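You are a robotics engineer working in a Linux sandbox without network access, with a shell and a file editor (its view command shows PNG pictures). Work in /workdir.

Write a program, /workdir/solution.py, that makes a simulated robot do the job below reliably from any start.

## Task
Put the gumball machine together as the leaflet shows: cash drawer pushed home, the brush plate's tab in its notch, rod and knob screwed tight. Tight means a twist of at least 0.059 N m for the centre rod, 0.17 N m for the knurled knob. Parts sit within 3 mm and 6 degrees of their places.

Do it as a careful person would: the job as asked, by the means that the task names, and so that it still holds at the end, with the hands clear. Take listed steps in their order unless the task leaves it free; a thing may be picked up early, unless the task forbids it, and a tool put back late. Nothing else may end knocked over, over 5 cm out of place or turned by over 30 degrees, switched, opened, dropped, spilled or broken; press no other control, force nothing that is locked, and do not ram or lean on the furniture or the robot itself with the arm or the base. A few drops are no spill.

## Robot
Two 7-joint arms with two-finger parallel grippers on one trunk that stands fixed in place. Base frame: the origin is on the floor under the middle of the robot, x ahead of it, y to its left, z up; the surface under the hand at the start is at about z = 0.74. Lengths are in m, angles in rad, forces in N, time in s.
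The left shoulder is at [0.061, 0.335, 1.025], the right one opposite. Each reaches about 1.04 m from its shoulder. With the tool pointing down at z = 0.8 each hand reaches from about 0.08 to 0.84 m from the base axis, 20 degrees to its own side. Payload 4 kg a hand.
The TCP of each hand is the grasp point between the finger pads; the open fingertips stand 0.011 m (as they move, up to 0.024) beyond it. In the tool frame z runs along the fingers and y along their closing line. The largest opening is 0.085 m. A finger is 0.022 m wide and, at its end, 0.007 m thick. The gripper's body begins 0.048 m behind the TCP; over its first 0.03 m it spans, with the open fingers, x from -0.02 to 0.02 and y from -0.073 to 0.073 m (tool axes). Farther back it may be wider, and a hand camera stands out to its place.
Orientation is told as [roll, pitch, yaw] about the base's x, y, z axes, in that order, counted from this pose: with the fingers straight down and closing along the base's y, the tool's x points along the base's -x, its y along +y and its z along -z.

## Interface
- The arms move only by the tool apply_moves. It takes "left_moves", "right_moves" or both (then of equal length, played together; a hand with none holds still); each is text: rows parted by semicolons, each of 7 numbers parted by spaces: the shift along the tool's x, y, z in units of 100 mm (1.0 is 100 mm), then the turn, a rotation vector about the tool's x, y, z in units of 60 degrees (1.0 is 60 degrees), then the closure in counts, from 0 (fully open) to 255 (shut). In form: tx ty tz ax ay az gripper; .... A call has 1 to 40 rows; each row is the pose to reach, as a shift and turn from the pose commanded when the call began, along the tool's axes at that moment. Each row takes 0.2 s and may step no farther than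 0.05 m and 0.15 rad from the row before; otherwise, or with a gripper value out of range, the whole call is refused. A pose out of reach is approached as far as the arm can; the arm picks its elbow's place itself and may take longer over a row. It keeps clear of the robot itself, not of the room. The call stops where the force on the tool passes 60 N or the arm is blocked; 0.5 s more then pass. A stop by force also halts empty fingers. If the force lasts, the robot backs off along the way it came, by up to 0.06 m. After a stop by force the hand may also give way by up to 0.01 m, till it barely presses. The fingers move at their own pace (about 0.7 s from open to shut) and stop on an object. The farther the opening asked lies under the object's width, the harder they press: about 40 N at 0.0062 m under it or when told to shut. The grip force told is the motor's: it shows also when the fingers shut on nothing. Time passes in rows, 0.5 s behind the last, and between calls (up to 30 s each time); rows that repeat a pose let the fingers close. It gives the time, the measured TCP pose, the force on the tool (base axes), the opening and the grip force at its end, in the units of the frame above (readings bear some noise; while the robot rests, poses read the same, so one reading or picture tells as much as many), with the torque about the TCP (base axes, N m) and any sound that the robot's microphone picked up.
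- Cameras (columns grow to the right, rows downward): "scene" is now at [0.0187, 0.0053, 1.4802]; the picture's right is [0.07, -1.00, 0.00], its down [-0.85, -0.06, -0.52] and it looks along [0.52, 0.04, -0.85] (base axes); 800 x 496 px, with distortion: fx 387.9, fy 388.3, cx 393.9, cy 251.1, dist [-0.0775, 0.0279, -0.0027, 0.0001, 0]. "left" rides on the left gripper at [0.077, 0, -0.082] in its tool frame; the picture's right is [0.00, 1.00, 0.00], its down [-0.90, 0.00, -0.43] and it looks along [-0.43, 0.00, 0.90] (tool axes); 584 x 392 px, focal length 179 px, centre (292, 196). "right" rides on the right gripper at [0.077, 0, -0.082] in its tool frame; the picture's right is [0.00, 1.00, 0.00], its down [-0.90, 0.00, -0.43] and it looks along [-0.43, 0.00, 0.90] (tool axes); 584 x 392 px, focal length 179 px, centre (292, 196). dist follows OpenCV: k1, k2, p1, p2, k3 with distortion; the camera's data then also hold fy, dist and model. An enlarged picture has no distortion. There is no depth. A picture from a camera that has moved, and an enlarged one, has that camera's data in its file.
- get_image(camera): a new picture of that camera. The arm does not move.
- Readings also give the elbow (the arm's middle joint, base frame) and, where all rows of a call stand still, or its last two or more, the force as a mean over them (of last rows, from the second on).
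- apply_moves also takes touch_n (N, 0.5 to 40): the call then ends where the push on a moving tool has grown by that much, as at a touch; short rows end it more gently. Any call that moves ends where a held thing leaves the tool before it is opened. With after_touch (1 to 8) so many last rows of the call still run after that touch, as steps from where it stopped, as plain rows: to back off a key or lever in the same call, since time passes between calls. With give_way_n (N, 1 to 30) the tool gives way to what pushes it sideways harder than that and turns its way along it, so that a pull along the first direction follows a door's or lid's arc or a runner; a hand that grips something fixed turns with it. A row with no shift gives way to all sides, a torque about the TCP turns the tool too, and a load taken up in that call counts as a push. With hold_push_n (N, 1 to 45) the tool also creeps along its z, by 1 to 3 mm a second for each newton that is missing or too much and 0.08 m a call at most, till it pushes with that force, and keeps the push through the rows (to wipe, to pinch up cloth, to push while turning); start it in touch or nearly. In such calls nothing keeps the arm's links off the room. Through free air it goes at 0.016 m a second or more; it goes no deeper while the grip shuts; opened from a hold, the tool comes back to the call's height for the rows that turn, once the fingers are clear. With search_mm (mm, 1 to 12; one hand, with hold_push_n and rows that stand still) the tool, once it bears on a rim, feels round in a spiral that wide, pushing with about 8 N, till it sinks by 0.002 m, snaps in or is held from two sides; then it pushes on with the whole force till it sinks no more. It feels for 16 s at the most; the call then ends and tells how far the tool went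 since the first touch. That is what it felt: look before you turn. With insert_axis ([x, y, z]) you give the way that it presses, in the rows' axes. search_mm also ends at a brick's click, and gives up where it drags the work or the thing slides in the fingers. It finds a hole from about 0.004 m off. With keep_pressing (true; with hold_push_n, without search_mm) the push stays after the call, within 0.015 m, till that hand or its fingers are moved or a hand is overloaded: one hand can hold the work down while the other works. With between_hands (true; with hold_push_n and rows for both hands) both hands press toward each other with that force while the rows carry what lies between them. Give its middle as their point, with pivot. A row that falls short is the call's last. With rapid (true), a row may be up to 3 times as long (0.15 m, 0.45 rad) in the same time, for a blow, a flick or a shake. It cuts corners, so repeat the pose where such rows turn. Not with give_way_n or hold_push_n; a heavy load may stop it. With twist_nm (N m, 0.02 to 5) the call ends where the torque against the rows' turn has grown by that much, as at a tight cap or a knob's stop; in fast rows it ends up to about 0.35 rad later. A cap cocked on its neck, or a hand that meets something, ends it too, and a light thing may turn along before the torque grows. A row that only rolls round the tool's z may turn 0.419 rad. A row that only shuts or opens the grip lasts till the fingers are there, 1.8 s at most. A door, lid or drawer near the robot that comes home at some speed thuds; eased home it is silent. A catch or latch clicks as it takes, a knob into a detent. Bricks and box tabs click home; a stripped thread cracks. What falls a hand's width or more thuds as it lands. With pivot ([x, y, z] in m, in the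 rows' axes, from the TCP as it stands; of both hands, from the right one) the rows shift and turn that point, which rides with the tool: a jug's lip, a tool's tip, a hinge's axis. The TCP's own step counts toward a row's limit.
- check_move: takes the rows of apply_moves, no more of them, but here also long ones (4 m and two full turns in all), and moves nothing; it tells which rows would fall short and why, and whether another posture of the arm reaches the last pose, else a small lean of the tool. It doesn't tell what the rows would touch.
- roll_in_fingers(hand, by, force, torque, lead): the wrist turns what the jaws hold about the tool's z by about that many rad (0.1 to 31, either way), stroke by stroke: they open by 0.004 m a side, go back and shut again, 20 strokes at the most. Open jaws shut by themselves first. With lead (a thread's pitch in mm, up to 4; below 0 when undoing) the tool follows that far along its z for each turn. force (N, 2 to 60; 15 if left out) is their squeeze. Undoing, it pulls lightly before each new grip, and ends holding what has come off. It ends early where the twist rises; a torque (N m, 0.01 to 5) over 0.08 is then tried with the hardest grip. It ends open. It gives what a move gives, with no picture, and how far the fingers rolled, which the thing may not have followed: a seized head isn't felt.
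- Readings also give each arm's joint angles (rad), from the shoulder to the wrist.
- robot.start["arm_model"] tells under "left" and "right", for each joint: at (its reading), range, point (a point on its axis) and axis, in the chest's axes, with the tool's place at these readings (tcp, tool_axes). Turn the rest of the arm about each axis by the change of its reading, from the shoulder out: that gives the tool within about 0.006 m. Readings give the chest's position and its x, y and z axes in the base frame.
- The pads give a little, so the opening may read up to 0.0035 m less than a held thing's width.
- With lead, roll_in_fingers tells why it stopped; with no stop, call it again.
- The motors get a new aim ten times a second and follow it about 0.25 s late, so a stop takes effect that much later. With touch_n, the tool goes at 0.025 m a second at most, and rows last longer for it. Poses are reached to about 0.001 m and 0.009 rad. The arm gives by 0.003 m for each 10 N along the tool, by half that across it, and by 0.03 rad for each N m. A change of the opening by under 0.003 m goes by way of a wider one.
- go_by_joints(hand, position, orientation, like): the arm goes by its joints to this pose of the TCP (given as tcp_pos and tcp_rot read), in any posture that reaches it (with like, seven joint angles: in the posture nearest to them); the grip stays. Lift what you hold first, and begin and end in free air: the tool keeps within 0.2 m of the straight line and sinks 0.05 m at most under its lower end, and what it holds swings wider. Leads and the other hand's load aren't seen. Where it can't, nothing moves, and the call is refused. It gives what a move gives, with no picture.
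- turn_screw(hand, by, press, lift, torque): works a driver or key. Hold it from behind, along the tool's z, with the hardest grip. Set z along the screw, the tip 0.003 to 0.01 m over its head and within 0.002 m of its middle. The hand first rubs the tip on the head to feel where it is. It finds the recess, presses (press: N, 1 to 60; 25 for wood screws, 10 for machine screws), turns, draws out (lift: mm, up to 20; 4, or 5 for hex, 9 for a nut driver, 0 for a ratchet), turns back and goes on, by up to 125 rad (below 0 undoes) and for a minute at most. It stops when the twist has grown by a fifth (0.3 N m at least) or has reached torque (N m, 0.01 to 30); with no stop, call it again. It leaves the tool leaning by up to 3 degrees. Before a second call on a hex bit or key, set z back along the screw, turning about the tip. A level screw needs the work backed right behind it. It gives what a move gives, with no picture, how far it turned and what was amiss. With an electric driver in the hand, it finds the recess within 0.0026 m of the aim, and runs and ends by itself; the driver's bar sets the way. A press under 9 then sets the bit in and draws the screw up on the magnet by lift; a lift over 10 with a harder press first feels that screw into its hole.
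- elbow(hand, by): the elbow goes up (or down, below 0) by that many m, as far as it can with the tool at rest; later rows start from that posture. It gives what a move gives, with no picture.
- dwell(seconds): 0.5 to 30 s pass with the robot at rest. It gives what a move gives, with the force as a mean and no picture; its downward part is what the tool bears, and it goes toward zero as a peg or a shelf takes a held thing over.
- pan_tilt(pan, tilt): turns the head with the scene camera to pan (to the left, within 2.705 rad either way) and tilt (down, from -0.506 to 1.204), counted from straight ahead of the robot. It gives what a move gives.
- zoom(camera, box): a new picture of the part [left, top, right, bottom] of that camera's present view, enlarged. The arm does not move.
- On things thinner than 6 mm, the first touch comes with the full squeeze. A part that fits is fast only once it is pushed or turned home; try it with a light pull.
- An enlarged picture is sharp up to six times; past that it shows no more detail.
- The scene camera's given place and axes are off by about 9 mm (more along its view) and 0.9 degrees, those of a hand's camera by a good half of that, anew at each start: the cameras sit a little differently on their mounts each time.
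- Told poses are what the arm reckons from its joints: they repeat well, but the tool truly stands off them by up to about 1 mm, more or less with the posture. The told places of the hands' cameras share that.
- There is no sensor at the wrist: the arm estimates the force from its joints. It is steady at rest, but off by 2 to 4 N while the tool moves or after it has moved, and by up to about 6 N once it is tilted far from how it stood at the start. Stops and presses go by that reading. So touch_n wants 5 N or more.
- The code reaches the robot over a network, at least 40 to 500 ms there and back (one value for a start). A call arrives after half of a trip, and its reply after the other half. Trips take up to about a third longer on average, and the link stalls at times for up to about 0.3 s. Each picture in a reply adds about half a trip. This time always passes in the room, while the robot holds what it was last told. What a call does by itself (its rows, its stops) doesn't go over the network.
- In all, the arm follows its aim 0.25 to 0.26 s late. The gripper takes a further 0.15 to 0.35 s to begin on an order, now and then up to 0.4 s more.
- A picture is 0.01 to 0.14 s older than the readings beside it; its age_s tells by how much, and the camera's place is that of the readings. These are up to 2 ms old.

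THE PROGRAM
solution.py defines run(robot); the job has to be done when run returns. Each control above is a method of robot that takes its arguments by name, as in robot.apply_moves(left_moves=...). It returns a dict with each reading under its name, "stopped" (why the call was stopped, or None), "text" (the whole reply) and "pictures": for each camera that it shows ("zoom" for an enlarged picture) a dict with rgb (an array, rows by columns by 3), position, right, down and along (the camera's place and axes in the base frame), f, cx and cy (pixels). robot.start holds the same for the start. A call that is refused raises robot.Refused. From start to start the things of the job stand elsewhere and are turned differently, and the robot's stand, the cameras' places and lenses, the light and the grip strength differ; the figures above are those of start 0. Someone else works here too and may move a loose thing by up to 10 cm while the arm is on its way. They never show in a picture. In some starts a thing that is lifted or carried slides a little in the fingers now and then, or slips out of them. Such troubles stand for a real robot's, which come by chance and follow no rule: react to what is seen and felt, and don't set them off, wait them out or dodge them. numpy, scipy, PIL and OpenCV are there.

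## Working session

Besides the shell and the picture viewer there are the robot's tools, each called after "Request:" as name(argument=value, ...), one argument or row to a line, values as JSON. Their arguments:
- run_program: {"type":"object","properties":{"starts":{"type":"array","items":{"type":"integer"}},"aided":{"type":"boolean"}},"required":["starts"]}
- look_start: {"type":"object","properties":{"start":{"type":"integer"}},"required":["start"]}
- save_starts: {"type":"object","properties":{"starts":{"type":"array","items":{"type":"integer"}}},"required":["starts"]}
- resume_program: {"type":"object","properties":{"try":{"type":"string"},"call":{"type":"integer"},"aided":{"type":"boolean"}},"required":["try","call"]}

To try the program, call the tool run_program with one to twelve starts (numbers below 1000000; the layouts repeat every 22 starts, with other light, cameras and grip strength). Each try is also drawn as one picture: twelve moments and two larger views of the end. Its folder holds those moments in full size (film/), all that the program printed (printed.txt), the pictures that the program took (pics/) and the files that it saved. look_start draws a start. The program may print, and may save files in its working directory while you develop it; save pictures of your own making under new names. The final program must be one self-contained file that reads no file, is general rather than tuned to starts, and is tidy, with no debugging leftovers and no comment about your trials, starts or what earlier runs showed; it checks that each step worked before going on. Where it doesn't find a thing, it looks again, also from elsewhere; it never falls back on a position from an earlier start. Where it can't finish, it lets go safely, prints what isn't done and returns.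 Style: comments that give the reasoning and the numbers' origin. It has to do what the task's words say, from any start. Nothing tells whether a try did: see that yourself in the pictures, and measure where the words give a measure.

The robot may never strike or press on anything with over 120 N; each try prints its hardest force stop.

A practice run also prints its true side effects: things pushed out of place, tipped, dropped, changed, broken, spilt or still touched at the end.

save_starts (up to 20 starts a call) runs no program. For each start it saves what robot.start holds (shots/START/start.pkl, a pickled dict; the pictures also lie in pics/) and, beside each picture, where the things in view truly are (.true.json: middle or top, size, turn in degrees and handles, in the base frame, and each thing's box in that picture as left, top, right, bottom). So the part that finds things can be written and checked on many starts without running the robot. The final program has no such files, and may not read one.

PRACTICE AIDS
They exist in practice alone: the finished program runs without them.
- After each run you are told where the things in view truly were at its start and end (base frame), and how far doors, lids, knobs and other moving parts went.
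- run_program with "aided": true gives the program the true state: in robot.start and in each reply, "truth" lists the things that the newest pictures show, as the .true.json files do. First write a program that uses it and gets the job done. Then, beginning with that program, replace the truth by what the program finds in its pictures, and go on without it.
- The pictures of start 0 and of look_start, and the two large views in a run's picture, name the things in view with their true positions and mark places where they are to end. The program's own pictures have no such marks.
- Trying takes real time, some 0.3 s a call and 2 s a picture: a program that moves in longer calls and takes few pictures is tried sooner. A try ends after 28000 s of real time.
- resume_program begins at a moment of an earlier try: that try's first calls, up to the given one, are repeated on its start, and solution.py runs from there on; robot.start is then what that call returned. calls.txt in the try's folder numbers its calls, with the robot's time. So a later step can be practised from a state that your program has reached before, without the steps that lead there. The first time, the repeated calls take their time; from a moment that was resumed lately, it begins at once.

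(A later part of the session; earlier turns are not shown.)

```bash
cd /workdir; cat src/s8*
```

```text
# ---------------------------------------------------------------- the job

BASE = dict(ring='rod', lid='rod', knob='lid')      # what a part is lined up with, if not the body
RUN_UP = dict(rod=0.012, globe=0.014, ring=0.018)   # these come down far before they can touch
# Two parts can catch on a ledge: the plate with its tab beside the notch, where it has a degree of
# play, and the ring with its hub on the rod's hexagon, where it has 1.2 mm. For each, the ledge's
# height over the seat, and the x, y and turns that lead off it.
LEDGES = dict(plate=(0.0047, [(0, 0, turn) for turn in (0, 0.05, -0.05, 0.05, -0.05, 0)]),
              ring=(0.0035, [(0, 0, 0), *(0.0008 * unit(np.arange(12) * np.pi / 3)), (0, 0, 0)]))
# The twists to screw to: well over the 0.059 and 0.17 N m asked, since the arm only estimates them.
TWIST = dict(rod=0.12, knob=0.26)
TOUCH = 6           # N; the estimated force wanders by 2 to 4
DEEP = 0.0015       # a part that stops within this of its seat's height is down
SETBACKS = 14       # so many failed steps are made up for


class Job(Scout):
    """Handles the parts."""

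    def __init__(self, robot):
        super().__init__(robot)
        self.done = []          # the parts that are checked to be home
        self.site = None        # the body's frame, once that and the drawer's way are fit for work

    # ------------------------------------------------------------ picking up and setting down

    def grasp(self, name, plan):
        """Closes the fingers on a thing, after a last look at it."""
        arm, shape, grip, known = plan.arm, SHAPES[name], GRIPS[name], self.things[name]
        arm.set_fingers(grip.opening)
        self.go(arm, backed(plan.grip, BACK))
        view = arm.view(surroundings(shape, known, 0.012))
        view.focus(known, self.things)
        part = settle_on(view, shape, known, 0.009, np.pi / 6 if name == 'rod' else 0.2)
        if name in self.fallen:
            part = self.propped(view, name, part)
        if view.match(shape, part)[0] < (LIKELY if lying(part) else SURE):
            raise Setback(f'the {name} is no longer where it was', name)
        self.note(name, part)
        pose = pose_of(part @ np.linalg.inv(known) @ tool_frame(plan.grip), plan.grip[3])
        arm.move(backed(pose, BACK - 0.01), speed=0.05)
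        arm.exit = [backed(pose, BACK)]
        if arm.move(pose, speed=0.025, touch=TOUCH + 2):
            raise Setback(f'the fingers met something at the {name}', name, part)
        arm.set_fingers(0)
        if abs(arm.opening - grip.width) > 0.0035:
            raise Setback(f'the fingers shut to {arm.opening / MM:.0f} mm at the {name}', name, part)
        arm.load, arm.held = name, np.linalg.inv(arm.tool) @ part

    def pick(self, name, plan):
        """Grasps a part and lifts it clear. One that has fallen may be wedged, and is lifted by touch."""
        arm = plan.arm
        self.grasp(name, plan)
        part = self.things[name]
        rise = rise_of(name, part)
        if self.over_machine(name, part):
            rise = max(rise, TABLE + HOVER[name] - part[2, 3])
        if arm.move(shifted(arm.pose, rise * UP), speed=0.08, touch=2 * TOUCH * (name in self.fallen)):
            self.let_go(arm)
            raise Setback(f'the {name} is stuck', name, part)
        arm.exit = []
        self.fallen.discard(name)

    def look_in_hand(self, arm):
        """Measures how the part sits in the fingers. As a rule it has only been pushed to their
        middle. If it has slid, that was along the pads or about their closing line."""
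        name, shape, grip = arm.load, SHAPES[arm.load], GRIPS[arm.load]
        slack = shape.height - grip.low     # it can sink by this before it is lost
        view = arm.view(np.vstack([surroundings(shape, arm.tool @ arm.held, 0.008) - z * UP for z in (0, slack / 2)]))
        if name == 'rod':       # its flats sink into the pads; what lies between, no finger hides
            shape, view.hidden = shape.strip(arm.held[1, :3], 4.5), np.zeros_like(view.hidden)
        across, point = arm.tool[:3, 1], np.array(grip.point)
        part = before = moved(arm.tool @ arm.held, np.r_[-put(arm.held, point)[1] * across, 0, 0, 0])
        if view.match(shape, before)[1] > 0.15:     # from over the drawer's box, the fingers hide more
            level = np.r_[SLIDE, TURN[:shape.period > 0]]
            steady = view.fit(shape, before, level)
            swung = [turned(before, put(before, point), angle * across)
                     for angle in steps(0.5, min(0.05, 0.002 / shape.height))]
            shifts = np.array([x * np.cross(across, UP) - z * UP
                               for x, z in product(steps(0.012, 0.001), np.arange(-0.002, slack, 0.002))])
            starts = [steady, *(view.search(shape, some, shifts, 0.001) for some in np.array_split(swung, 21))]
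            fits = [view.fit(shape, start, np.r_[level, LIFT, [np.r_[0, 0, 0, across]]]) for start in starts]
            # Nothing slides upward, but for the few mm that a picture leaves open.
            slid = view.best(shape, [steady, *(fit for fit in fits if put(fit - before, point)[2] < 0.003)])
            part = slid if view.evidence(shape, slid) > 1.1 * view.evidence(shape, steady) + 6 else steady
            if view.match(shape, part)[0] < FAINT:
                raise Setback(f'the {name} does not show in the fingers')
        arm.held = np.linalg.inv(arm.tool) @ part

    def lower(self, arm, goal, run_up=np.inf, beyond=0.002):
        """Lowers the held part to this frame by touch. Returns how far it stays above it."""
        end = arm.pose_for(goal, arm.held)
        if arm.pose[2] - end[2] < run_up + MM or not arm.move(shifted(end, run_up * UP), touch=TOUCH + 2):
            arm.move(shifted(end, -beyond * UP), speed=0.012, touch=TOUCH)
        return (arm.tool @ arm.held)[2, 3] - goal[2, 3]

    def let_go(self, arm):
        """Opens the fingers and draws them back."""
        name = arm.load
        arm.release(GRIPS[name].opening)
        arm.exit = [backed(arm.pose, BACK)]
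        arm.leave()

    def set_down(self, arm, goal, height=RAISE):
        """Sets the held part down from this height. Returns whether the place was free."""
        name = arm.load
        self.go(arm, arm.in_reach(shifted(arm.pose_for(goal, arm.held), height * UP)))
        with suppress(Setback):     # it is set down by touch all the same
            self.look_in_hand(arm)
        arm.exit = [arm.pose]
        if self.lower(arm, goal, 0.018) > 0.008:
            arm.leave()
            return False
        self.note(name, goal)
        self.let_go(arm)
        return True

    def put_back(self, arm):
        """Sets the held part down after a setback. If the machine may stand elsewhere now, the
        part comes down from above its height."""
        top = max(self.things[name][2, 3] + SHAPES[name].height for name in ('body', *self.mounted))
        height, taken = top - TABLE + 0.02 if 'body' in self.doubted else RAISE, []
        for _ in range(3):
            plan = self.planner.refuge(arm, self.things, taken)
            if not plan:
                break
            if 'body' in self.doubted:
                arm.move(arm.in_reach(np.r_[arm.pose[:2], max(plan.grip[2] + height, arm.pose[2]), arm.pose[3:]]))
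            if self.set_down(arm, plan.goal, height):
                return
            taken.append(plan.goal[:3, 3])
        raise Setback(f'there is no free place for the {arm.load}')

    def set_aside(self, name, lanes, site):
        """Takes a part to a better place, and turns it toward upright if it has tipped over."""
        tipped = lean_of(self.things[name]) > TIPPED
        plan = self.planner.aside(name, self.things, lanes, site)
        if not plan:
            raise Setback(f'no hand can take the {name} to a free place', name)
        self.pick(name, plan)
        if not self.set_down(plan.arm, plan.goal):
            raise Setback(f'something is in the way of the {name}')
        if tipped:      # it may have swung in the fingers, and tipped again
            self.doubt(name, plan.goal)

    def shift_body(self, site):
        """Drags the body by its post. The pads can't be trusted with all its 18 N, and only keep it
        from tipping if the way is within 35 degrees of their closing line."""
        body = self.things['body']
        shift = site[:3, 3] - body[:3, 3]
        plans = []
        for plan in self.planner.grips('body', body, self.things):
            poses = [shifted(plan.grip, shift / 2), shifted(plan.grip, shift), backed(shifted(plan.grip, shift), BACK)]
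            cost = self.planner.price(plan.arm, poses, hand_lumps(GRIPS['body'].opening), without(self.things, 'body'))
            plans.append(plan._replace(cost=plan.cost + cost + 3 * (unit(plan.grip[3]) @ shift / norm(shift)) ** 2))
        plan = best_of(plans)
        if not plan:
            raise Setback('no hand can move the body', 'body')
        arm = plan.arm
        self.grasp('body', plan)
        arm.exit = []
        lift = 0.007 * UP       # the arm gives by this, and bears half the weight
        start = shifted(arm.pose, lift)
        for goal in [start, *between(start, shifted(start, site[:3, 3] - self.things['body'][:3, 3]), 0.025, 1)]:
            arm.move(goal, speed=0.03)
            if arm.real[2] > goal[2]:       # as the body tips, its post rises
                break
        arm.move(shifted(arm.pose, -lift), speed=0.03)
        self.note('body', site)
        self.let_go(arm)
        if not self.inspect('body', site):
            raise Setback('the body has not arrived', 'body')

    def prepare(self):
        """Brings the body where the hands can work on it, and clears the drawer's way."""
        site, lanes, blockers = self.planner.site(without(self.things, *self.mounted))
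        self.done = []      # a drawer that is in already has to be checked again
        if blockers:
            self.set_aside(blockers[0], lanes, site)
        elif apart(site, self.things['body']) > MM:
            self.shift_body(site)
        else:
            self.site = site

    # ------------------------------------------------------------ mounting

    def sight(self, arm, name, hover):
        """Carries the part near its hovering frame, and measures it and what it goes onto.
        Returns the body's frame, centred on that."""
        base = BASE.get(name, 'body')
        shape, known = MOUNTED[base], self.things[base]
        self.go(arm, self.planner.sighting(arm, arm.pose_for(hover, arm.held), base, self.things))
        self.look_in_hand(arm)
        view = arm.view(surroundings(shape, known, 0.008))
        view.focus(known, without(self.things, name))
        view.hidden |= arm.shadow(view, arm.tool)
        seen = settle_on(view, shape, known, 0.006, np.inf if base == 'rod' else 0.06)
        if view.match(shape, seen)[0] < LIKELY:
            raise Setback('the machine is no longer where it was', 'body')
        if base == 'body':
            self.note('body', seen)
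        return upright(seen[:2, 3], yaw_of(self.things['body']))

    def pass_ledge(self, arm, seat):
        """Lowers the part till it just brushes its ledge, and moves it about there while it sinks
        by 2 mm. Pressed harder on the ledge, it would tip in the fingers."""
        height, moves = LEDGES[arm.load]
        stops = [seat @ upright((x, y), turn, height - depth)
                 for (x, y, turn), depth in zip(moves, np.linspace(-0.0005, 0.0015, len(moves)))]
        if self.lower(arm, stops[0], RUN_UP.get(arm.load, np.inf), beyond=0) < DEEP:
            poses = [arm.pose_for(stop, arm.held) for stop in stops]
            arm.play([pose for a, b in zip(poses, poses[1:]) for pose in between(a, b, 1, 0.02)])

    def put_on(self, name, plan):
        """Lowers the held part over the machine's axis till it is seated, or bears on its thread."""
        arm, yaw = plan.arm, yaw_of(plan.goal) - yaw_of(self.things['body'])
        # A plate that has jammed has turned in the fingers, which its camera can't always see.
        for _ in range(1 if name == 'plate' else 3):
            base = self.sight(arm, name, seat_of(name, self.things['body'], HOVER[name], yaw=yaw))
            if name == 'knob' and not self.coaxial(arm):
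                raise Setback('the knob sits askew in the fingers')
            hover, seat = arm.pose_for(seat_of(name, base, HOVER[name], yaw=yaw), arm.held), landing_of(name, base, yaw)
            self.go(arm, hover)
            arm.exit = [hover]
            if name in LEDGES:
                self.pass_ledge(arm, seat)
            short = self.lower(arm, seat, RUN_UP.get(name, np.inf))
            if short > DEEP and name not in LEDGES:
                arm.press([arm.pose] * 2, 6, search_mm=3)
                short = (arm.tool @ arm.held)[2, 3] - seat[2, 3]
            if short < DEEP:
                self.things[name] = seat
                self.mounted.append(name)
                return
            arm.leave()
        raise Setback(f'the {name} does not go down')

    @staticmethod
    def coaxial(arm):
        """Whether the held part would run true when the wrist turns, and is still well in the grip."""
        grip = GRIPS[arm.load]
        off = put(arm.held, grip.low * UP) - fingertip(grip.width) * UP
        return norm(off[:2]) < 0.0012 and abs(off[2]) < 0.008 and arm.held[2, 2] < -np.cos(0.03)

    def sits_right(self, arm, name):
        """Whether this arm's camera shows the part level on its seat."""
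        shape, seat = MOUNTED[name], self.things[name]
        view = arm.view(surroundings(shape, seat, 0.01))
        view.focus(seat, self.things)
        level = settle_on(view, shape, seat, 0.003, np.inf if name == 'rod' else 0.1)
        if view.match(shape, level)[0] < SURE or loosened(view, shape, level) is not level:
            return False
        self.things[name] = level
        return True

    def check(self, arm, name):
        """Looks at a mounted part from the hand that has let go of it and, in doubt, from elsewhere."""
        top = put(self.things[name], SHAPES[name].height * UP)
        if not (arm and self.sits_right(arm, name) or self.sits_right(self.look_at(top), name)):
            raise Setback(f'the {name} does not sit right', name)

    def screw(self, arm, name):
        """Turns a part home with the fingers. It is tight when the twist is reached twice, and
        the second time without turning further."""
        arm.exit = [shifted(arm.pose, BACK * UP)]
        left, was_tight = 2 * np.pi * (THREAD[name] + 0.004) / PITCH, False
        for _ in range(12):
            rolled, tight = arm.roll(3 if was_tight else 14, TWIST[name])
            if tight and was_tight and abs(rolled) < 0.2:
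                arm.release(GRIPS[name].opening)
                arm.leave()
                self.things[name] = seat_of(name, upright(arm.pose[:2]))
                return
            left, was_tight = left - abs(rolled), tight
            if left < 0:
                break
        raise Setback(f'the {name} does not get tight', name)

    def regrip(self, name):
        """Takes hold of a part that stands on its thread, from straight above."""
        plan = self.planner.screwing(name, self.things)
        if not plan:
            raise Setback(f'no hand can turn the {name}', 'body')
        self.grasp(name, plan)
        return plan.arm

    def put_drawer_in(self, arm):
        """Lands the drawer's end on the plinth's lip, and slides it in as far as the hand can."""
        name = 'drawer'
        for lift in (0.0005, 0.0015, -0.0005):      # the slot is 2.4 mm higher than the drawer
            body = self.sight(arm, name, seat_of(name, self.things['body'], HOVER[name] + 0.03, DRAWER_CLEAR))
            clear, over, lip, inside = (
                arm.pose_for(seat_of(name, body, height, out), arm.held)
                for height, out in ((HOVER[name], DRAWER_CLEAR), (HOVER[name], DRAWER_LIP),
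                                    (SEAT[name] + lift, DRAWER_LIP), (SEAT[name] + lift, DRAWER_IN)))
            self.go(arm, clear)
            arm.exit = [clear]
            if not arm.move(over, speed=0.025, touch=TOUCH + 2):
                arm.move(lip, speed=0.02)
                arm.exit = [lip, clear]
                arm.move(inside, speed=0.02, touch=TOUCH + 2)
            if norm((arm.real - inside)[:2]) < 0.008:
                self.things[name] = seat_of(name, body, out=DRAWER_IN)
                self.mounted.append(name)
                return
            arm.leave()
        raise Setback('the drawer does not go in')

    def drawer_gap(self, arm):
        """How far the drawer stands out, from a picture of it and the body."""
        body = self.things['body']
        front = MOUNTED['drawer']
        view = arm.view(np.r_[surroundings(SHAPES['body'], body, 0.005),
                              put(seat_of('drawer', body, out=DRAWER_IN + 0.01), front.hull)])
        body = settle_on(view, SHAPES['body'], body, 0.006, 0.06)
        home = seat_of('drawer', body)
        drawer = view.search(front, [home], np.arange(-0.003, 0.045, MM)[:, None] * home[:3, 0], MM)
        drawer = view.fit(front, drawer, SLIDE)
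        if min(view.match(SHAPES['body'], body)[0], view.match(front, drawer)[0]) < LIKELY:
            raise Setback('the drawer does not show in the body', 'body')
        self.note('body', body)
        self.things['drawer'] = drawer
        return (drawer - home)[:3, 3] @ home[:3, 0]

    def push_drawer_home(self):
        """Pushes the drawer's handle with shut fingertips, till a picture shows no gap."""
        plan = self.planner.pushing(self.things)
        if not plan:
            raise Setback('no hand can push the drawer', 'body')
        arm, planned = plan.arm, self.things['body']
        for beyond in (0.0005, 0.0015, 0.003, None):
            arm.set_fingers(0.085)
            gap = self.drawer_gap(self.look_at(put(planned, np.array([0.07, 0, 0.03])), [arm]))
            if gap < MM:
                return
            if beyond is None:
                raise Setback('the drawer does not go home')
            out = self.things['body'][:3, 0]
            end = pose_of(self.things['body'] @ np.linalg.inv(planned) @ tool_frame(plan.grip), plan.grip[3])
            start = shifted(end, (gap + 0.008) * out)
            arm.set_fingers(0)
            self.go(arm, shifted(start, 0.06 * UP))
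            arm.exit = [arm.pose]
            if arm.move(start, speed=0.025, touch=TOUCH + 2):
                raise Setback('the fingers met something before the drawer', 'body')
            arm.exit = [start, *arm.exit]
            arm.move(shifted(end, -beyond * out), speed=0.012, touch=TOUCH + 3)
            arm.leave()

    def mount(self, name):
        """Takes the next step with this part."""
        arm, part = None, self.things[name]
        if name not in self.mounted:
            plan = self.planner.direct(name, part, self.things) if lean_of(part) < TIPPED else None
            if not plan:
                self.set_aside(name, np.zeros((0, 5)), self.things['body'])
                return
            arm = plan.arm
            self.pick(name, plan)
            if name == 'drawer':
                self.put_drawer_in(arm)
            else:
                self.put_on(name, plan)
            if name not in THREAD or not self.coaxial(arm):
                self.let_go(arm)
        if name in THREAD:
            arm = arm if arm and arm.load else self.regrip(name)
            self.screw(arm, name)
        if name == 'drawer':
            self.push_drawer_home()
        else:
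            self.check(arm, name)
        self.done.append(name)

    # ------------------------------------------------------------ the whole

    def step(self):
        self.survey()
        if self.scene_error:
            for arm in self.arms:
                if not arm.calibrated:
                    self.calibrate(arm)
            self.calibrate_scene()
        # Till the wheel covers its post, a body that has been moved can be brought back.
        elif self.site is None or len(self.mounted) < 2 and apart(self.site, self.things['body']) > 0.015:
            self.prepare()
        else:
            self.mount(ORDER[len(self.done)])

    def free_hands(self):
        """Backs out, and sets down what is held."""
        for arm in self.arms:
            if arm.load in ('body', *self.mounted):
                self.let_go(arm)
            elif arm.load:
                arm.leave()
                self.put_back(arm)
            elif arm.exit or arm.closure == 255:
                arm.set_fingers(min(arm.opening + 0.012, 0.085))
                arm.leave()

    def work(self):
        setbacks = 0
        for _ in range(40 + SETBACKS):
            try:
                self.free_hands()
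                if len(self.done) == len(ORDER):
                    self.park()
                    return
                self.step()
            except (Setback, self.robot.Refused) as setback:
                print(f'Trying again: {setback}.')
                if getattr(setback, 'lost', None):
                    self.doubt(setback.lost, setback.dropped)
                setbacks += 1
                if setbacks > SETBACKS:
                    break
        raise GiveUp('too many steps have failed')

    def retire(self):
        """Sets down what is held and takes the hands away, as far as that is possible."""
        for _ in range(3):
            with suppress(Setback, self.robot.Refused):
                self.free_hands()
                self.park()
                return
        print('The hands could not be cleared.')


def run(robot):
    job = Job(robot)
    try:
        job.work()
        print('The gumball machine is put together.')
    except GiveUp as reason:
        print(f'Giving up: {reason}. Not done: {", ".join(ORDER[len(job.done):])}.')
        job.retire()
```

```bash
cd /workdir; cat src/s6*
```

```text
# ---------------------------------------------------------------- planning

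ORDER = ('drawer', 'wheel', 'plate', 'rod', 'globe', 'ring', 'lid', 'knob')

# How a part is gripped: its width there, and the opening to come with; the height of the lowest
# corner of the fingertips, and the middle of the contact, in the part's frame; the headings, as
# first and step from the part's x, or None for any; the greatest tilt with which it is mounted.
Grip = namedtuple('Grip', 'width opening low point headings lean')
GRIPS = dict(
    body=Grip(0.014, 0.036, 0.086, (0, 0, 0.094), None, 0.3),                   # by its post
    drawer=Grip(0.013, 0.034, 0.004, (0.0445, 0, 0.012), (0, np.pi), 0.3),      # by its handle
    wheel=Grip(0.024, 0.044, 0.013, (0, 0, 0.020), None, 0.3),                  # by the hubs,
    plate=Grip(0.033, 0.050, 0.0045, (0, 0, 0.010), (0, np.pi / 2), 0.15),      # clear of the springs
    rod=Grip(0.012, 0.032, 0.074, (0, 0, 0.092), (np.pi / 2, np.pi / 3), 0.6),  # across the flats
    globe=Grip(0.052, 0.076, 0.102, (0, 0, 0.108), None, 0.3),                  # by its neck
    ring=Grip(0.060, 0.080, 0.002, (0, 0, 0.008), None, 0.15),
    lid=Grip(0.022, 0.042, 0.0175, (0, 0, 0.022), None, 0.15),                  # by its boss
    knob=Grip(0.0245, 0.046, 0.004, (0, 0, 0.009), None, 0.0))

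# Heights of a part's foot over the body's, found by touch: when home, and when it hovers clear of
# the stud that it goes over. Rod and knob bear on their threads this much above home.
SEAT = dict(drawer=0.012, wheel=0.078, plate=0.089, rod=0.104, globe=0.094, ring=0.1975, lid=0.205, knob=0.231)
HOVER = dict(drawer=0.020, wheel=0.122, plate=0.122, rod=0.150, globe=0.250, ring=0.248, lid=0.248, knob=0.248)
THREAD = dict(rod=0.006, knob=0.006)
PITCH = 0.001
STROKE = 0.8        # how far the wrist turns at a stroke when the fingers screw
# The drawer's middle before the body's axis: hovering clear of the plinth, with its end on the
# plinth's lip, far enough in to stay when let go, and home.
DRAWER_CLEAR, DRAWER_LIP, DRAWER_IN, DRAWER_HOME = 0.120, 0.1055, 0.050, 0.0242
BACK = 0.075        # a hand comes from this far behind its grip, where its camera sees all the part
RAISE = 0.035       # a part is lifted straight up by this, which also frees the rod from its peg
TILTS = (0, 0.15, -0.15, 0.3, -0.3, 0.45, 0.6, 0.75)
SLANTS = (0.65, -0.65, 0.92, -0.92, 1.12, -1.12, 1.57, -1.57)
STEEP = 1.2         # tilted less against a part's axis, the hand clears the table when that stands

Plan = namedtuple('Plan', 'cost arm grip goal')     # goal: the frame that the part is carried to


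def seat_of(name, body, height=None, out=DRAWER_HOME, yaw=0.0):
    """A part's frame on the body, home unless told otherwise."""
    return body @ upright((out * (name == 'drawer'), 0), yaw, SEAT[name] if height is None else height)


def landing_of(name, body, yaw=0.0):
    """A part's frame when it has been lowered onto the body, and is not yet screwed."""
    return seat_of(name, body, SEAT[name] + THREAD.get(name, 0), yaw=yaw)


def standoff(tilt):
    """How far out on the drawer's handle a leaning finger has to go to keep off the drawer's
    front, which stands 13 mm over the handle's middle."""
    return max(0.013 * abs(np.tan(tilt)) + 0.012 / np.cos(tilt) - 0.0135, 0)


def grip_pose(name, part, heading, tilt, beside=np.inf):
    """The pose that grips a standing part. The pads are 22 mm wide, so a tilt lowers one of their
    corners. That one is kept at its height, and brought toward the middle of the contact. The
    other stays within beside of the part's axis."""
    grip, slope = GRIPS[name], abs(tilt)
    height = grip.low + 0.011 * np.sin(slope)
    x, ahead = 0, min(0.009 * np.sin(slope), beside - 0.011 * np.cos(slope))
    if name == 'drawer':
        x, ahead = grip.point[0] + standoff(tilt), (grip.point[2] - height) * np.tan(slope)
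    tips = put(part, np.array([x, 0, height])) + np.sign(tilt) * ahead * unit(heading)
    return backed(np.r_[tips, heading, tilt, 0], fingertip(grip.width))


def grip_poses(name, part, azimuth, lean):
    """The poses that grip a part as it is, tilted against its axis by lean at the most."""
    grip, shape, fall = GRIPS[name], SHAPES[name], lean_of(part)
    if fall > np.pi - TIPPED:       # on its head, it is gripped as though that were its foot
        part = turned(part, put(part, shape.middle), np.pi * part[:3, 1])
    headings = azimuth - yaw_of(part) + steps(2.4, 0.3)
    if TIPPED < lean_of(part):
        headings = np.arctan2(part[2, 1], part[2, 0]) + np.array([0, np.pi])
    elif grip.headings:
        headings = grip.headings[0] + np.arange(0, 6.28, grip.headings[1])
    # A part that has tipped over is gripped so that the hand clears the table before and after
    # it has turned the part by a quarter.
    tilts, beside = (SLANTS, shape.radius - 0.0015) if fall > TIPPED else (TILTS, np.inf)
    return [pose_of(part @ tool_frame(grip_pose(name, np.eye(4), heading, tilt, beside)), azimuth)
            for heading, tilt in product(headings, tilts)
            if abs(tilt) <= lean and (name != 'drawer' or standoff(tilt) < 0.01)]


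def righted(part, grip):
    """The axes with which a part, gripped so, is set down again. One on its head is laid on its
    side first. One that lies so that it can only be gripped squarely stays on its side."""
    tool = tool_frame(grip)
    if lean_of(part) > np.pi - TIPPED:
        return spin(-np.sign(grip[4]) * np.pi / 2 * tool[:3, 1]) @ part[:3, :3]
    return np.eye(3) if tool[:3, 2] @ part[:3, 2] < -np.cos(STEEP) else part[:3, :3]


def rise_of(name, part):
    """How far a part is lifted straight up. One that has tipped over needs room to swing."""
    return RAISE + GRIPS[name].point[2] * (lean_of(part) > TIPPED)


def part_lumps(name, pose):
    """A part as flat lumps along its foot."""
    lumps = []
    for x, y, length, width, rounding, _ in SHAPES[name].columns:
        short = max(min(length, width), 0.008 * (length > 0))
        spots = product(*(np.linspace(-1, 1, 2 * int(np.ceil(size / 0.03)) + 1) * size if size > 0 else [0]
                          for size in (length - short, width - short)))
        lumps += [(x + u, y + v, 0, rounding + 1.25 * short, 0) for u, v in spots]
    return placed(pose, np.array(lumps))


def placed(pose, lumps):
    return np.c_[put(pose, lumps[:, :3]), lumps[:, 3:]]


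def along(poses, lumps):
    """The lumps of a hand and its load, at each of these poses."""
    return np.array([placed(tool_frame(pose), lumps) for pose in poses])


def laden(name, held):
    return np.r_[hand_lumps(GRIPS[name].width), part_lumps(name, held)]


def gaps(lumps, things):
    """For each pose's lumps, how far they keep from these things (name: frame) or over them."""
    least = np.full(lumps.shape[:-2], 1.0)
    for name, pose in things.items():
        columns = SHAPES[name].columns
        local = put(np.linalg.inv(pose), lumps[..., None, :3])
        beside = norm(np.maximum(abs(local[..., :2] - columns[:, :2]) - columns[:, 2:4], 0), axis=-1)
        beyond = np.maximum(local[..., 2] - columns[:, 5], -local[..., 2])
        gap = np.maximum(beside - columns[:, 4] - lumps[..., 3:4], beyond - lumps[..., 4:])
        least = np.minimum(least, gap.min(axis=(-2, -1)))
    return least


def without(things, *names):
    return {name: pose for name, pose in things.items() if name not in names}


def around(things, name, pose):
    """The things that a hand at this part has to keep clear of: not those that it sits on."""
    return {other: place for other, place in things.items()
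            if other != name and (name == 'drawer' or apart(place, pose) > 0.03)}


def cheapest(plans):
    return min(plans, key=lambda plan: plan.cost, default=None)


def ranked(plans):
    """The plans that are possible, the best first."""
    return sorted((plan for plan in plans if plan.cost < np.inf), key=lambda plan: plan.cost)


def distinct(plans, by_heading):
    """The first of these plans for each arm and tilt, and for each heading too if asked."""
    firsts = {}
    for plan in plans:
        firsts.setdefault((plan.arm.side, round(plan.grip[4], 2), round(plan.grip[3], 2) * by_heading), plan)
    return list(firsts.values())


def best_of(plans):
    return next(iter(ranked(plans)), None)


class Planner:
    """Chooses grips, places and ways. things always maps names to frames."""

    def __init__(self, arms, table):
        self.arms, self.table = arms, table

    def room(self, lumps):
        return (lookup(self.table.room, lumps) - lumps[..., 3]).min(axis=-1)

    def price(self, arm, poses, lumps, things):
        """What speaks against these poses: little room, tilt, a wound wrist. Infinite if they
        are out of reach or touch something."""
        if not all(arm.reaches(pose) for pose in poses):
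            return np.inf
        swept = along(poses, lumps)
        # The chart of tall things errs on the safe side: the leaflet leans away.
        gap = min(gaps(swept, things).min(), self.room(swept).min() + 0.005)
        # The fingers may come near the table, the rest of the hand may not.
        over = swept[..., 2] - swept[..., 4] - TABLE - 0.005 * (swept[..., 4] > 0.015)
        if gap < 0.004 or over[swept[..., 4] > 0].min() < 0:
            return np.inf
        return (40 * max(0.022 - gap, 0) + abs(poses[0][4]) + 2 * abs(poses[0][5])
                + 0.05 * (poses[0][3] - arm.azimuth(poses[0])) ** 2)

    def lookouts(self, point, things, arms=None):
        """Plans to look at this point from above all loose things, each from another side; the
        best first."""
        plans = []
        for arm, turn in product(arms or self.arms, (0, 0.7, -0.7)):
            poses = [look_pose(point, arm.azimuth(point) + turn, tilt, max(z - point[2], 0.1))
                     for tilt, z in product((0.25, 0.5, 0.7, 0.9), (0.94, 1.03))]
            unparking = 0.1 * arm.parked()
            plans.append(cheapest(Plan(self.price(arm, [pose], hand_lumps(0.085), things) + pose[2] + unparking,
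                                       arm, pose, None) for pose in poses))
        return ranked(plans)

    def sighting(self, arm, hover, base, things):
        """A pose near the hovering one, from which the camera sees the base past the held part."""
        lumps, others, options = laden(arm.load, arm.held), without(things, arm.load), []
        for back, side, rise in product((0.045, 0.025), (0, 0.04, -0.04, 0.08, -0.08, 0.14, -0.14), (0.005, 0.04, 0.08)):
            shift = rise * UP - back * unit(hover[3]) + side * unit(hover[3] + np.pi / 2)
            pose = shifted(hover, shift)
            if self.price(arm, [pose], lumps, others) < np.inf:
                hidden = 1 - arm.would_see(pose, MOUNTED[base], things[base])
                # Seen end on, the grey rod hardly shows before the grey parts under it.
                end_on = max(0.035 - apart(tool_frame(pose) @ arm.camera, things[base]), 0) * (base == 'rod')
                options.append(Plan(norm(shift) + hidden ** 3 + 3 * end_on, arm, pose, None))
        return cheapest(options).grip if options else hover

    def screwing(self, name, things):
        """A plan to turn a part that sits on its thread, with room for the wrist's strokes."""
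        part, plans = things[name], []
        for arm, turn in product(self.arms, steps(1.5, 0.5)):
            poses = [grip_pose(name, part, arm.azimuth(part[:3, 3]) + turn + stroke, 0)
                     for stroke in (0, -STROKE, STROKE)]
            cost = self.price(arm, poses, hand_lumps(GRIPS[name].opening), around(things, name, part))
            plans.append(Plan(cost, arm, poses[0], None))
        return best_of(plans)

    def grips(self, name, part, things, lean=np.inf):
        """The ways to pick this part up, the best first."""
        grip, plans = GRIPS[name], []
        lumps = np.r_[hand_lumps(grip.opening), hand_lumps(grip.width)]
        for arm in self.arms:
            for pose in grip_poses(name, part, arm.azimuth(part[:3, 3]), lean):
                poses = [pose, backed(pose, BACK / 2), backed(pose, BACK), shifted(pose, rise_of(name, part) * UP)]
                cost = self.price(arm, poses, lumps, around(things, name, part))
                # With a finger between its springs, the plate has little play.
                cost += 0.7 * (name == 'plate' and abs(wrap(pose[3] - yaw_of(part), np.pi)) < 0.1)
                plans.append(Plan(cost, arm, pose, None))
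        return ranked(plans)

    def mounting(self, arm, name, held, things):
        """The cheapest way for this arm to mount a part that it holds so: cost and hovering frame."""
        body = things['body']
        if name == 'drawer':
            stops = [seat_of(name, body, HOVER[name], DRAWER_CLEAR), seat_of(name, body, out=DRAWER_LIP),
                     seat_of(name, body, out=0.08), seat_of(name, body, out=DRAWER_IN)]
            poses = [arm.pose_for(stop, held) for stop in stops]
            poses.append(shifted(poses[0], 0.05 * UP))
            cost = max(self.price(arm, poses, hand_lumps(GRIPS[name].opening), without(things, name)),
                       self.price(arm, poses, laden(name, held), without(things, name, 'body')))
            # From behind the handle, the camera sees little of the drawer.
            return cost + 0.4 * (held[0, 0] > 0), stops[0]
        yaws = [0.0]
        if name != 'plate':
            yaws = (arm.azimuth(body[:3, 3]) - arm.pose_for(body, held)[3]) + np.array([0, 0.5, -0.5, 1, -1, 1.6, -1.6])
        beside = around(things, name, body)
        options = []
        for yaw in yaws:
            stops = [seat_of(name, body, height, yaw=yaw) for height in (HOVER[name], SEAT[name])]
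            poses = [arm.pose_for(stop, held) for stop in stops]
            options.append((self.price(arm, poses, hand_lumps(GRIPS[name].opening), beside), stops[0]))
            if options[-1][0] < abs(poses[0][4]) + 0.05:
                break
        return min(options, key=lambda option: option[0])

    def direct(self, name, part, things):
        """The best plan to pick the part up and mount it in one go, or None."""
        plans = []
        # A round part can be mounted with any heading, so one grip for each arm and tilt will do.
        for plan in distinct(self.grips(name, part, things, GRIPS[name].lean), name in ('drawer', 'plate')):
            cost, goal = self.mounting(plan.arm, name, np.linalg.inv(tool_frame(plan.grip)) @ part, things)
            plans.append(plan._replace(cost=plan.cost + cost, goal=goal))
        return best_of(plans)

    def nominal(self, arm, name, part, tilt):
        """Whether the arm reaches a part at this frame with its camera on the far side."""
        return arm.reaches(grip_pose(name, part, arm.azimuth(part[:3, 3]), tilt))

    def mounters(self, name, body):
        """The arms and tilts that reach over the body with this part."""
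        over = body @ upright((0, 0), z=HOVER[name] + 0.004)
        return [(arm, tilt) for arm, tilt in product(self.arms, TILTS)
                if 0 <= tilt <= GRIPS[name].lean and self.nominal(arm, name, over, tilt)]

    def spots(self, radius, things):
        """Places on the table for a part of this radius, and how much room it has at each."""
        spots = CELLS[::5, ::5][self.table.top[::5, ::5] > radius + 0.02]
        lumps = np.c_[spots, np.tile([radius, 0], (len(spots), 1))][:, None]
        return spots, np.minimum(gaps(lumps, things), lookup(self.table.room, spots) - radius - 0.01)

    def placings(self, arm, name, held, spot, things, axes):
        """Plans to set a part, held so, down at this spot, leaning as with these axes; the best
        first."""
        rest, plans = SHAPES[name].laid(axes), []
        unturned = arm.pose_for(upright(spot) @ rest, held)[3]
        for turn in (0, 0.6, -0.6, 1.2, -1.2, 1.8, -1.8, 2.4, -2.4):
            goal = upright(spot, arm.azimuth(spot) + turn - unturned) @ rest
            pose = arm.pose_for(goal, held)
            poses = [pose, backed(pose, BACK), shifted(pose, RAISE * UP)]
            plans.append(Plan(self.price(arm, poses, hand_lumps(GRIPS[name].opening), things), arm, pose, goal))
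        return ranked(plans)

    def refuge(self, arm, things, taken):
        """A plan to be rid of the held part, as it was and near where it came from, but not at
        the places taken."""
        name, others = arm.load, without(things, arm.load)
        axes = things[name][:3, :3] if lean_of(things[name]) > TIPPED else np.eye(3)
        spots, free = self.spots(SHAPES[name].spread(things[name]), others)
        for place in taken:
            free[norm(spots - place, axis=1) < 0.12] = 0
        cost = norm(spots - things[name][:3, 3], axis=1) + 12 * np.maximum(0.05 - free, 0)
        plans = (best_of(self.placings(arm, name, arm.held, spots[i], others, axes))
                 for i in np.argsort(cost) if free[i] > 0.012)
        return next(filter(None, plans), None)

    def aside(self, name, things, lanes, site):
        """A plan to stand the part clear of the lanes, if possible where it can be mounted from
        once the body is at the site. A part that has tipped over may need more than one such step."""
        part, shape, others = things[name], SHAPES[name], without(things, name)
        spots, free = self.spots(shape.spread(part), others)
        free = np.minimum(free, self.spots(shape.spread(part), {'body': site})[1] - 0.01)
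        if len(lanes):
            beside = norm(spots[:, None, :2] - lanes[:, :2], axis=2) - lanes[:, 3] - shape.radius
            free = np.minimum(free, np.maximum(beside, lanes[:, 2] - lanes[:, 4] - TABLE - shape.height).min(axis=1))
        # A spot is good if it is near, roomy and at an easy reach for an arm that can mount the part.
        helpers = [arm for arm, _ in self.mounters(name, site)] or self.arms
        strain = np.min([abs(norm(spots[:, :2] - arm.shoulder[:2], axis=1) - 0.53) for arm in helpers], axis=0)
        way = norm(spots[:, :2] - part[:2, 3], axis=1)
        cost = way + 12 * np.maximum(0.05 - free, 0) + 6 * np.maximum(strain - 0.11, 0)
        grips = self.grips(name, part, things, STEEP) or self.grips(name, part, things)
        grips = distinct(grips, bool(GRIPS[name].headings))
        grips = [plan for plan in grips if plan.cost < grips[0].cost + 0.5][:8]
        # What blocks the drawer now is cleared away before its turn.
        later = {'body': site} if len(lanes) else {**others, 'body': site}
        plans, stopgap = [], None
        for i in [i for i in np.argsort(cost) if free[i] > 0.022]:
            if plans and cost[i] + grips[0].cost > cheapest(plans).cost or len(plans) > 5:
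                break
            for plan in grips:
                held, axes = np.linalg.inv(tool_frame(plan.grip)) @ part, righted(part, plan.grip)
                stands = lean_of(axes) < TIPPED
                placings = self.placings(plan.arm, name, held, spots[i], others, axes)
                for placing in placings[:1 if stands and not GRIPS[name].headings else None]:
                    option = plan._replace(cost=plan.cost + placing.cost + cost[i], goal=placing.goal)
                    stopgap = stopgap or (option if way[i] > 0.04 and stands else None)
                    onward = (self.direct(name, placing.goal, later) if stands
                              else best_of(self.grips(name, placing.goal, later, STEEP)))
                    if onward:
                        plans.append(option._replace(cost=option.cost + onward.cost))
        return cheapest(plans) or stopgap

    def pushing(self, things):
        """A plan for shut fingertips to push the drawer home; its pose is the one at the end."""
        drawer, plans = seat_of('drawer', things['body']), []
        out = drawer[:3, 0]
        for arm, side, tilt in product(self.arms, (0, np.pi), TILTS[:6]):
            azimuth = arm.azimuth(drawer[:3, 3])
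            pose = grip_pose('drawer', drawer, azimuth + wrap(yaw_of(drawer) + side - azimuth), tilt)
            # From the grip on the handle to behind it: its last 7.5 mm, half a pad, and what a
            # tilt brings forward of the pad over the handle's height.
            pose = shifted(pose, out * (0.0075 + 0.011 / np.cos(tilt) + 0.007 * abs(np.tan(tilt)) - standoff(tilt)))
            poses = [pose, shifted(pose, 0.036 * out), shifted(pose, 0.036 * out + 0.06 * UP)]
            plans.append(Plan(self.price(arm, poses, hand_lumps(0.0), without(things, 'drawer')), arm, pose, None))
        return best_of(plans)

    def drawer_lane(self, fixed):
        """The cost and the lumps of the easiest way to put the drawer in, or None."""
        drawer, options = seat_of('drawer', fixed['body']), []
        push = self.pushing(fixed)
        for arm, side, tilt in product(self.arms if push else (), (0, np.pi), TILTS[:5]):
            held = np.linalg.inv(tool_frame(grip_pose('drawer', drawer, yaw_of(drawer) + side, tilt))) @ drawer
            options.append((self.mounting(arm, 'drawer', held, fixed)[0], arm, held))
        cost, arm, held = min(options, key=lambda option: option[0], default=(np.inf, None, None))
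        if cost == np.inf:
            return None
        poses = [arm.pose_for(seat_of('drawer', fixed['body'], out=out), held)
                 for out in np.linspace(DRAWER_IN, DRAWER_CLEAR, 4)]
        lumps = np.r_[hand_lumps(GRIPS['drawer'].opening), part_lumps('drawer', held)]
        return cost + push.cost, np.vstack([*along(poses, lumps), *along([push.grip], hand_lumps(0.0))])

    def site(self, things):
        """Where the body is to stand. Returns its frame, the lanes that its way there and the
        drawer's need, and the parts in those. Each part to be handled twice costs 1."""
        body = things['body']
        fixed = {name: things[name] for name in ('block', 'rod') if name in things}
        loose = without(things, 'body', *fixed)
        picks = {name: {(arm, tilt) for arm, tilt in product(self.arms, TILTS)
                        if self.nominal(arm, name, moved(things[name], np.r_[RAISE * UP, 0, 0, 0]), tilt)}
                 for name in ORDER[1:] if name in things}
        options = []
        for shift in product(steps(0.24, 0.02), steps(0.24, 0.02), [0]):
            site, way = moved(body, np.r_[shift, 0, 0, 0]), norm(shift)
            if way and (way < 0.025 or lookup(self.table.top, site[:3, 3]) < 0.09
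                        or lookup(self.table.room, site[:3, 3]) < 0.13):
                continue
            # A shifted body ends a few mm off its aim, so it is aimed well inside the reach.
            spare = moved(site, np.r_[0.012 * unit(0.0) * bool(way), 0, 0, 0])
            able = {name: set(self.mounters(name, spare)) for name in ORDER[1:]}
            if not all(able.values()) or 'rod' in picks and not able['rod'] & picks['rod']:
                continue
            track = np.vstack([part_lumps('body', moved(body, np.r_[np.array(shift) * share, 0, 0, 0]))
                               for share in np.linspace(0.3, 1, 2 + int(way / 0.03))])[:None if way else 0]
            if way and gaps(track, fixed) < 0.008:
                continue
            blockers = {name for name in loose if way and gaps(track, {name: loose[name]}) < 0.008}
            twice = {name for name in picks if not able[name] & picks[name]}
            options.append((0.7 * bool(way) + 6 * way, blockers, twice, site, track))
        best = None
        for cost, blockers, twice, site, track in sorted(options, key=lambda o: o[0] + len(o[1] | o[2])):
            if best and cost + len(blockers | twice) > best[0]:
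                break
            lane = self.drawer_lane({**fixed, 'body': site})
            if lane:
                blockers = blockers | {name for name in without(loose, 'drawer')
                                       if gaps(lane[1], {name: loose[name]}) < 0.01}
                cost += lane[0] + len(blockers | twice)
                if not best or cost < best[0]:
                    best = (cost, site, np.r_[track, lane[1]], sorted(blockers))
        if not best:
            raise GiveUp('there is no place for the body where the hands can work on it')
        return best[1:]

    def route(self, arm, goal, lumps, things, least):
        """Poses that lead up, over and down to the goal: as low as the things allow, but at
        least this high. Near tall things the hand turns on a detour toward the robot."""
        def polar(pose):
            azimuth = arm.azimuth(pose)
            return np.r_[norm(pose[:2] - arm.shoulder[:2]), azimuth / 2, pose[2], pose[3] - azimuth, pose[4:]]

        def plain(pose):
            return np.r_[arm.shoulder[:2] + pose[0] * unit(2 * pose[1])[:2], pose[2], pose[3] + 2 * pose[1], pose[4:]]

        start, end = polar(arm.pose), polar(goal)
        best = None
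        for height, detour in product(np.arange(least, 1.2, 0.025), (0, 0.5, 1)):
            up, over = (np.r_[pose[:2], max(pose[2], height), pose[3:]] for pose in (start, end))
            place = (up[:3] + over[:3]) / 2
            place[:2] += detour * (np.array([0.5, -0.2 * arm.sign]) - place[:2])
            stops = [start, up, *([np.r_[place, up[3:]], np.r_[place, over[3:]]] if detour else []), over, end]
            poses = [arm.pose] + [arm.in_reach(plain(pose)) for a, b in zip(stops, stops[1:]) if norm(b - a) > 1e-4
                                  for pose in between(a, b, 0.022, 0.09)] + [goal]
            swept = along(poses, lumps)
            way = np.r_[0, np.cumsum(norm(np.diff(poses, axis=0)[:, :2], axis=1))]
            lacks = []
            for gap in (gaps(swept, things), self.room(swept)):
                # Near its ends, a way needs no more room than they have.
                need = np.minimum(0.022, np.minimum(gap[0] + way / 3, gap[-1] + (way[-1] - way) / 3) - 0.003)
                lacks.append(max((need - gap).max(), 0))
            cost = 50 * lacks[0] + 10 * lacks[1] + height + 0.05 * detour
            if not best or cost < best[0]:
                best = (cost, lacks[0], poses[1:])
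            if best[0] <= height + 0.025:
                break
        if best[1] > 0.012:
            raise Setback(f'the {arm.side} hand has no free way')
        return best[2]
```

```bash
cd /workdir; cat dev/v22.py; cat dev/t10.py | head -60; cat dev/v21.py; grep -n "fallen\|HUNT\|Trying" runs/045_start50/printed.txt | head -40
```

```text
exec(open('/workdir/dev/lv.py').read())
L=load('045_start50'); sh=SHAPES['knob']; ims=[]
print([t for t in L[359]['truth'] if 'knob' in t['name']])
mid=np.array([.417,.021,.753]); rows=[]
for n,e in L.items():
    if n<356 or e['cam']=='scene' : continue
    v,pic=view_of(e); p=v.pixels(mid)
    if v.inside(p) and v.scale(upright(mid,0,mid[2]),np.zeros((1,3)))>1000: rows.append(n); print(n,e['why'],p,v.scale(upright(mid,0,mid[2]),np.zeros((1,3))),v.eye-mid)
e=L[359]; v,pic=view_of(e)
best=max((settle_on(v,sh,upright(mid,y)@sh.rests[1],.003,.1) for y in np.arange(0,6.28,.2)),key=lambda P:v.evidence(sh,P))
print(best,v.match(sh,best))
out=[]
for n in (359,405,514):
    v,pic=view_of(L[n]); c=v.pixels(mid).astype(int); k=6; r=55
    im=cv2.resize(pic['rgb'][c[1]-r:c[1]+r,c[0]-r:c[0]+r,::-1],None,fx=k,fy=k,interpolation=cv2.INTER_CUBIC); im2=im.copy()
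    for p in v.project(sh,best)[1]: cv2.circle(im2,tuple(((p-c+r+.5)*k).astype(int)),2,(0,255,255),-1)
    out.append(np.vstack([im,im2]))
cv2.imwrite('/workdir/pics/m1.png',np.hstack(out))
exec(open('/workdir/dev/lv.py').read())
class R: start=pickle.load(open('/workdir/shots/0/start.pkl','rb'))
def state(run,n):
    job=Job(R); L=load(run); S=pickle.load(open('/workdir/runs/'+run+'/states.pkl','rb'))
    a,b=pickle.loads(S[n]); vars(job).update(a)
    for arm,x in zip(job.arms,b): vars(arm).update(x)
    e=[e for k,e in L.items() if e['cam']=='scene' and k<=n][-1]
    v,pic=view_of(e,job.scene_mount); job.chart(v)
    return job,L
if sys.argv[0].endswith('t10.py'):
    job,L=state(sys.argv[1],int(sys.argv[2])); name=sys.argv[3]; P=job.planner; th=job.things; part=th[name]
    np.set_printoptions(precision=2)
    print({k:v[:2,3] for k,v in th.items()},part[:3,2])
    for arm in job.arms:
        for pose in grip_poses(name,part,arm.azimuth(part[:3,3]),np.inf):
            poses = [pose, backed(pose, BACK / 2), backed(pose, BACK), shifted(pose, rise_of(name, part) * UP)]
            sw=along(poses,np.r_[hand_lumps(GRIPS[name].opening), hand_lumps(GRIPS[name].width)])
            over = sw[..., 2] - sw[..., 4] - TABLE - 0.005 * (sw[..., 4] > 0.015)
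            if over.min()>-.02: print(arm.side,pose,[int(arm.reaches(p)) for p in poses],'gap %.3f room %.3f over %.4f'%(gaps(sw,around(th,name,part)).min(),P.room(sw).min(),over.min()))
    print(P.aside(name,th,np.zeros((0,5)),th['body']))
# regression: first measurements and calibration views, old against new height search
import sys,os,glob,pickle,time
from multiprocessing import Pool
os.environ['OMP_NUM_THREADS']='1'
exec(open('/workdir/dev/lv.py').read())
cv2.setNumThreads(1)
OLD={}
for f in sorted(glob.glob('/workdir/dev/src_039/s?_*.py')): exec(open(f).read(),OLD)
def tpose(t):
    n=t['name'].split()[-1]; y=np.radians(t['yaw']); c=np.array(t['centre'])
    c=c+{'body':.006,'plate':.0027}.get(n,0)*unit(y+np.pi/2)
    return upright(c,y,t['foot_top_z'][0])
def one(run):
    L=load(run); out=[]; rng=np.random.default_rng(0)
    for n,e in L.items():
        if e.get('why') not in('measure','calibrate') or abs(e['mount']).max()>0 or n>130: continue
        if e['why']=='measure':
            if not e.get('fits'): continue
            name=e['fits'][0][0]
        else:
            c=[k for k in ('body','wheel','ring','drawer','lid','plate') if k in e['things']]
            v,pic=view_of(e); name=min(c,key=lambda k:norm(v.pixels(put(e['things'][k],SHAPES[k].middle))-v.size/2))
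        if name not in e['things']: continue
        g=e['things'][name]; sh=SHAPES[name]; v,pic=view_of(e); v.focus(g,without(e['things'],name))
        t0=time.time()
        a=OLD['locate'](v,sh,g,.047,.02) if e['why']=='measure' else OLD['settle_on'](v,sh,g,.021,lift=.02)
        t1=time.time()
        b=locate(v,sh,g,.047,at_any_height) if e['why']=='measure' else at_any_height(v,sh,g,.021)
        out.append((run,n,e['why'],name,v.match(sh,a)[0],v.match(sh,b)[0],(a[2,3]-TABLE)*1000,(b[2,3]-TABLE)*1000,t1-t0,time.time()-t1))
    return out
runs=[os.path.basename(d) for d in sorted(glob.glob('/workdir/runs/039_*')+glob.glob('/workdir/runs/025_*'))]
with Pool(os.cpu_count()) as p: R=sum(p.map(one,runs),[])
for r in R:
    if abs(r[4]-r[5])>.06 or r[5]<.5: print('%s %d %s %s old %.2f new %.2f z %.1f %.1f'%r[:8])
print(len(R),'time',np.mean([r[8] for r in R]),np.mean([r[9] for r in R]),max(r[9] for r in R))
1:[338 901s]   measure_fallen knob m 0.69/1.00 lean 180.0 err [-1.8 -2.4 17.3] tt180
2:[338 901s]   fallen knob mid [391.2  10.6 748.6] lean 180.0 true [393.  13. 749.] 180
12:[359 956s]   measure_fallen knob m 0.37/1.00 lean 90.0 err [-33.4   1.8  17.3] tt90
13:[359 956s]   fallen knob None true [417.  21. 753.] 90
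16:[359 956s] HUNT knob
18:[365 963s]   measure_fallen knob m 0.68/0.64 lean 90.0 err [139.   -0.7  17.3] tt90
19:[365 963s]   fallen knob mid [562.8  25.6 752.3] lean 90.0 true [417.  21. 753.] 90
21:Trying again: no hand can take the knob to a free place.
23:[370 977s]   measure_fallen knob m 0.38/1.00 lean 90.0 err [-33.4   1.7  17.3] tt90
24:[370 977s]   fallen knob None true [417.  21. 753.] 90
27:[370 977s] HUNT knob
28:[373 980s]   measure_fallen knob m 0.93/0.45 lean 85.9 err [126.1  21.7  16.9] tt90
29:[373 980s]   fallen knob None true [417.  21. 753.] 90
31:[379 987s]   measure_fallen knob m 0.77/0.41 lean 90.0 err [120.   28.5  17.3] tt90
32:[379 987s]   fallen knob None true [417.  21. 753.] 90
34:[382 990s]   measure_fallen knob m 0.82/0.44 lean 90.0 err [130.6  14.2  17.3] tt90
35:[382 990s]   fallen knob None true [417.  21. 753.] 90
38:[391 1003s]   measure_fallen knob m 0.35/1.00 lean 90.0 err [ 444.1 -204.1   17.3] tt90
39:[391 1003s]   fallen knob None true [417.  21. 753.] 90
41:[394 1011s]   measure_fallen knob m 0.27/1.00 lean 90.0 err [433.3 169.5  17.3] tt90
42:[394 1011s]   fallen knob None true [417.  21. 753.] 90
44:[400 1020s]   measure_fallen knob m 0.41/1.00 lean 90.0 err [ 507.  -259.8   17.3] tt90
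45:[400 1020s]   fallen knob mid [ 925.9 -230.4  752.3] lean 90.0 true [417.  21. 753.] 90
47:Trying again: no hand can take the knob to a free place.
49:[405 1032s]   measure_fallen knob m 0.33/1.00 lean 90.0 err [-12.8  -2.5  17.3] tt90
50:[405 1032s]   fallen knob None true [417.  21. 753.] 90
53:[405 1032s] HUNT knob
54:[408 1038s]   measure_fallen knob m 0.52/1.00 lean 90.0 err [ 510.4 -260.3   17.3] tt90
55:[408 1038s]   fallen knob None true [417.  21. 753.] 90
57:[414 1050s]   measure_fallen knob m 0.38/1.00 lean 90.0 err [ 445.9 -201.2   17.3] tt90
58:[414 1050s]   fallen knob None true [417.  21. 753.] 90
60:[417 1054s]   measure_fallen knob m 0.25/1.00 lean 90.0 err [ 411.3 -387.7   17.3] tt90
61:[417 1054s]   fallen knob None true [417.  21. 753.] 90
63:[420 1058s]   measure_fallen knob m 0.35/1.00 lean 90.0 err [ 432.3 -264.6   17.3] tt90
64:[420 1058s]   fallen knob None true [417.  21. 753.] 90
66:[426 1066s]   measure_fallen knob m 0.48/1.00 lean 90.0 err [ 509.4 -260.2   17.3] tt90
67:[426 1066s]   fallen knob mid [ 927.4 -230.6  752.3] lean 90.0 true [417.  21. 753.] 90
69:Trying again: no hand can take the knob to a free place.
71:[431 1077s]   measure_fallen knob m 0.39/1.00 lean 90.0 err [-33.6   0.4  17.3] tt90
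72:[431 1077s]   fallen knob None true [417.  21. 753.] 90
```

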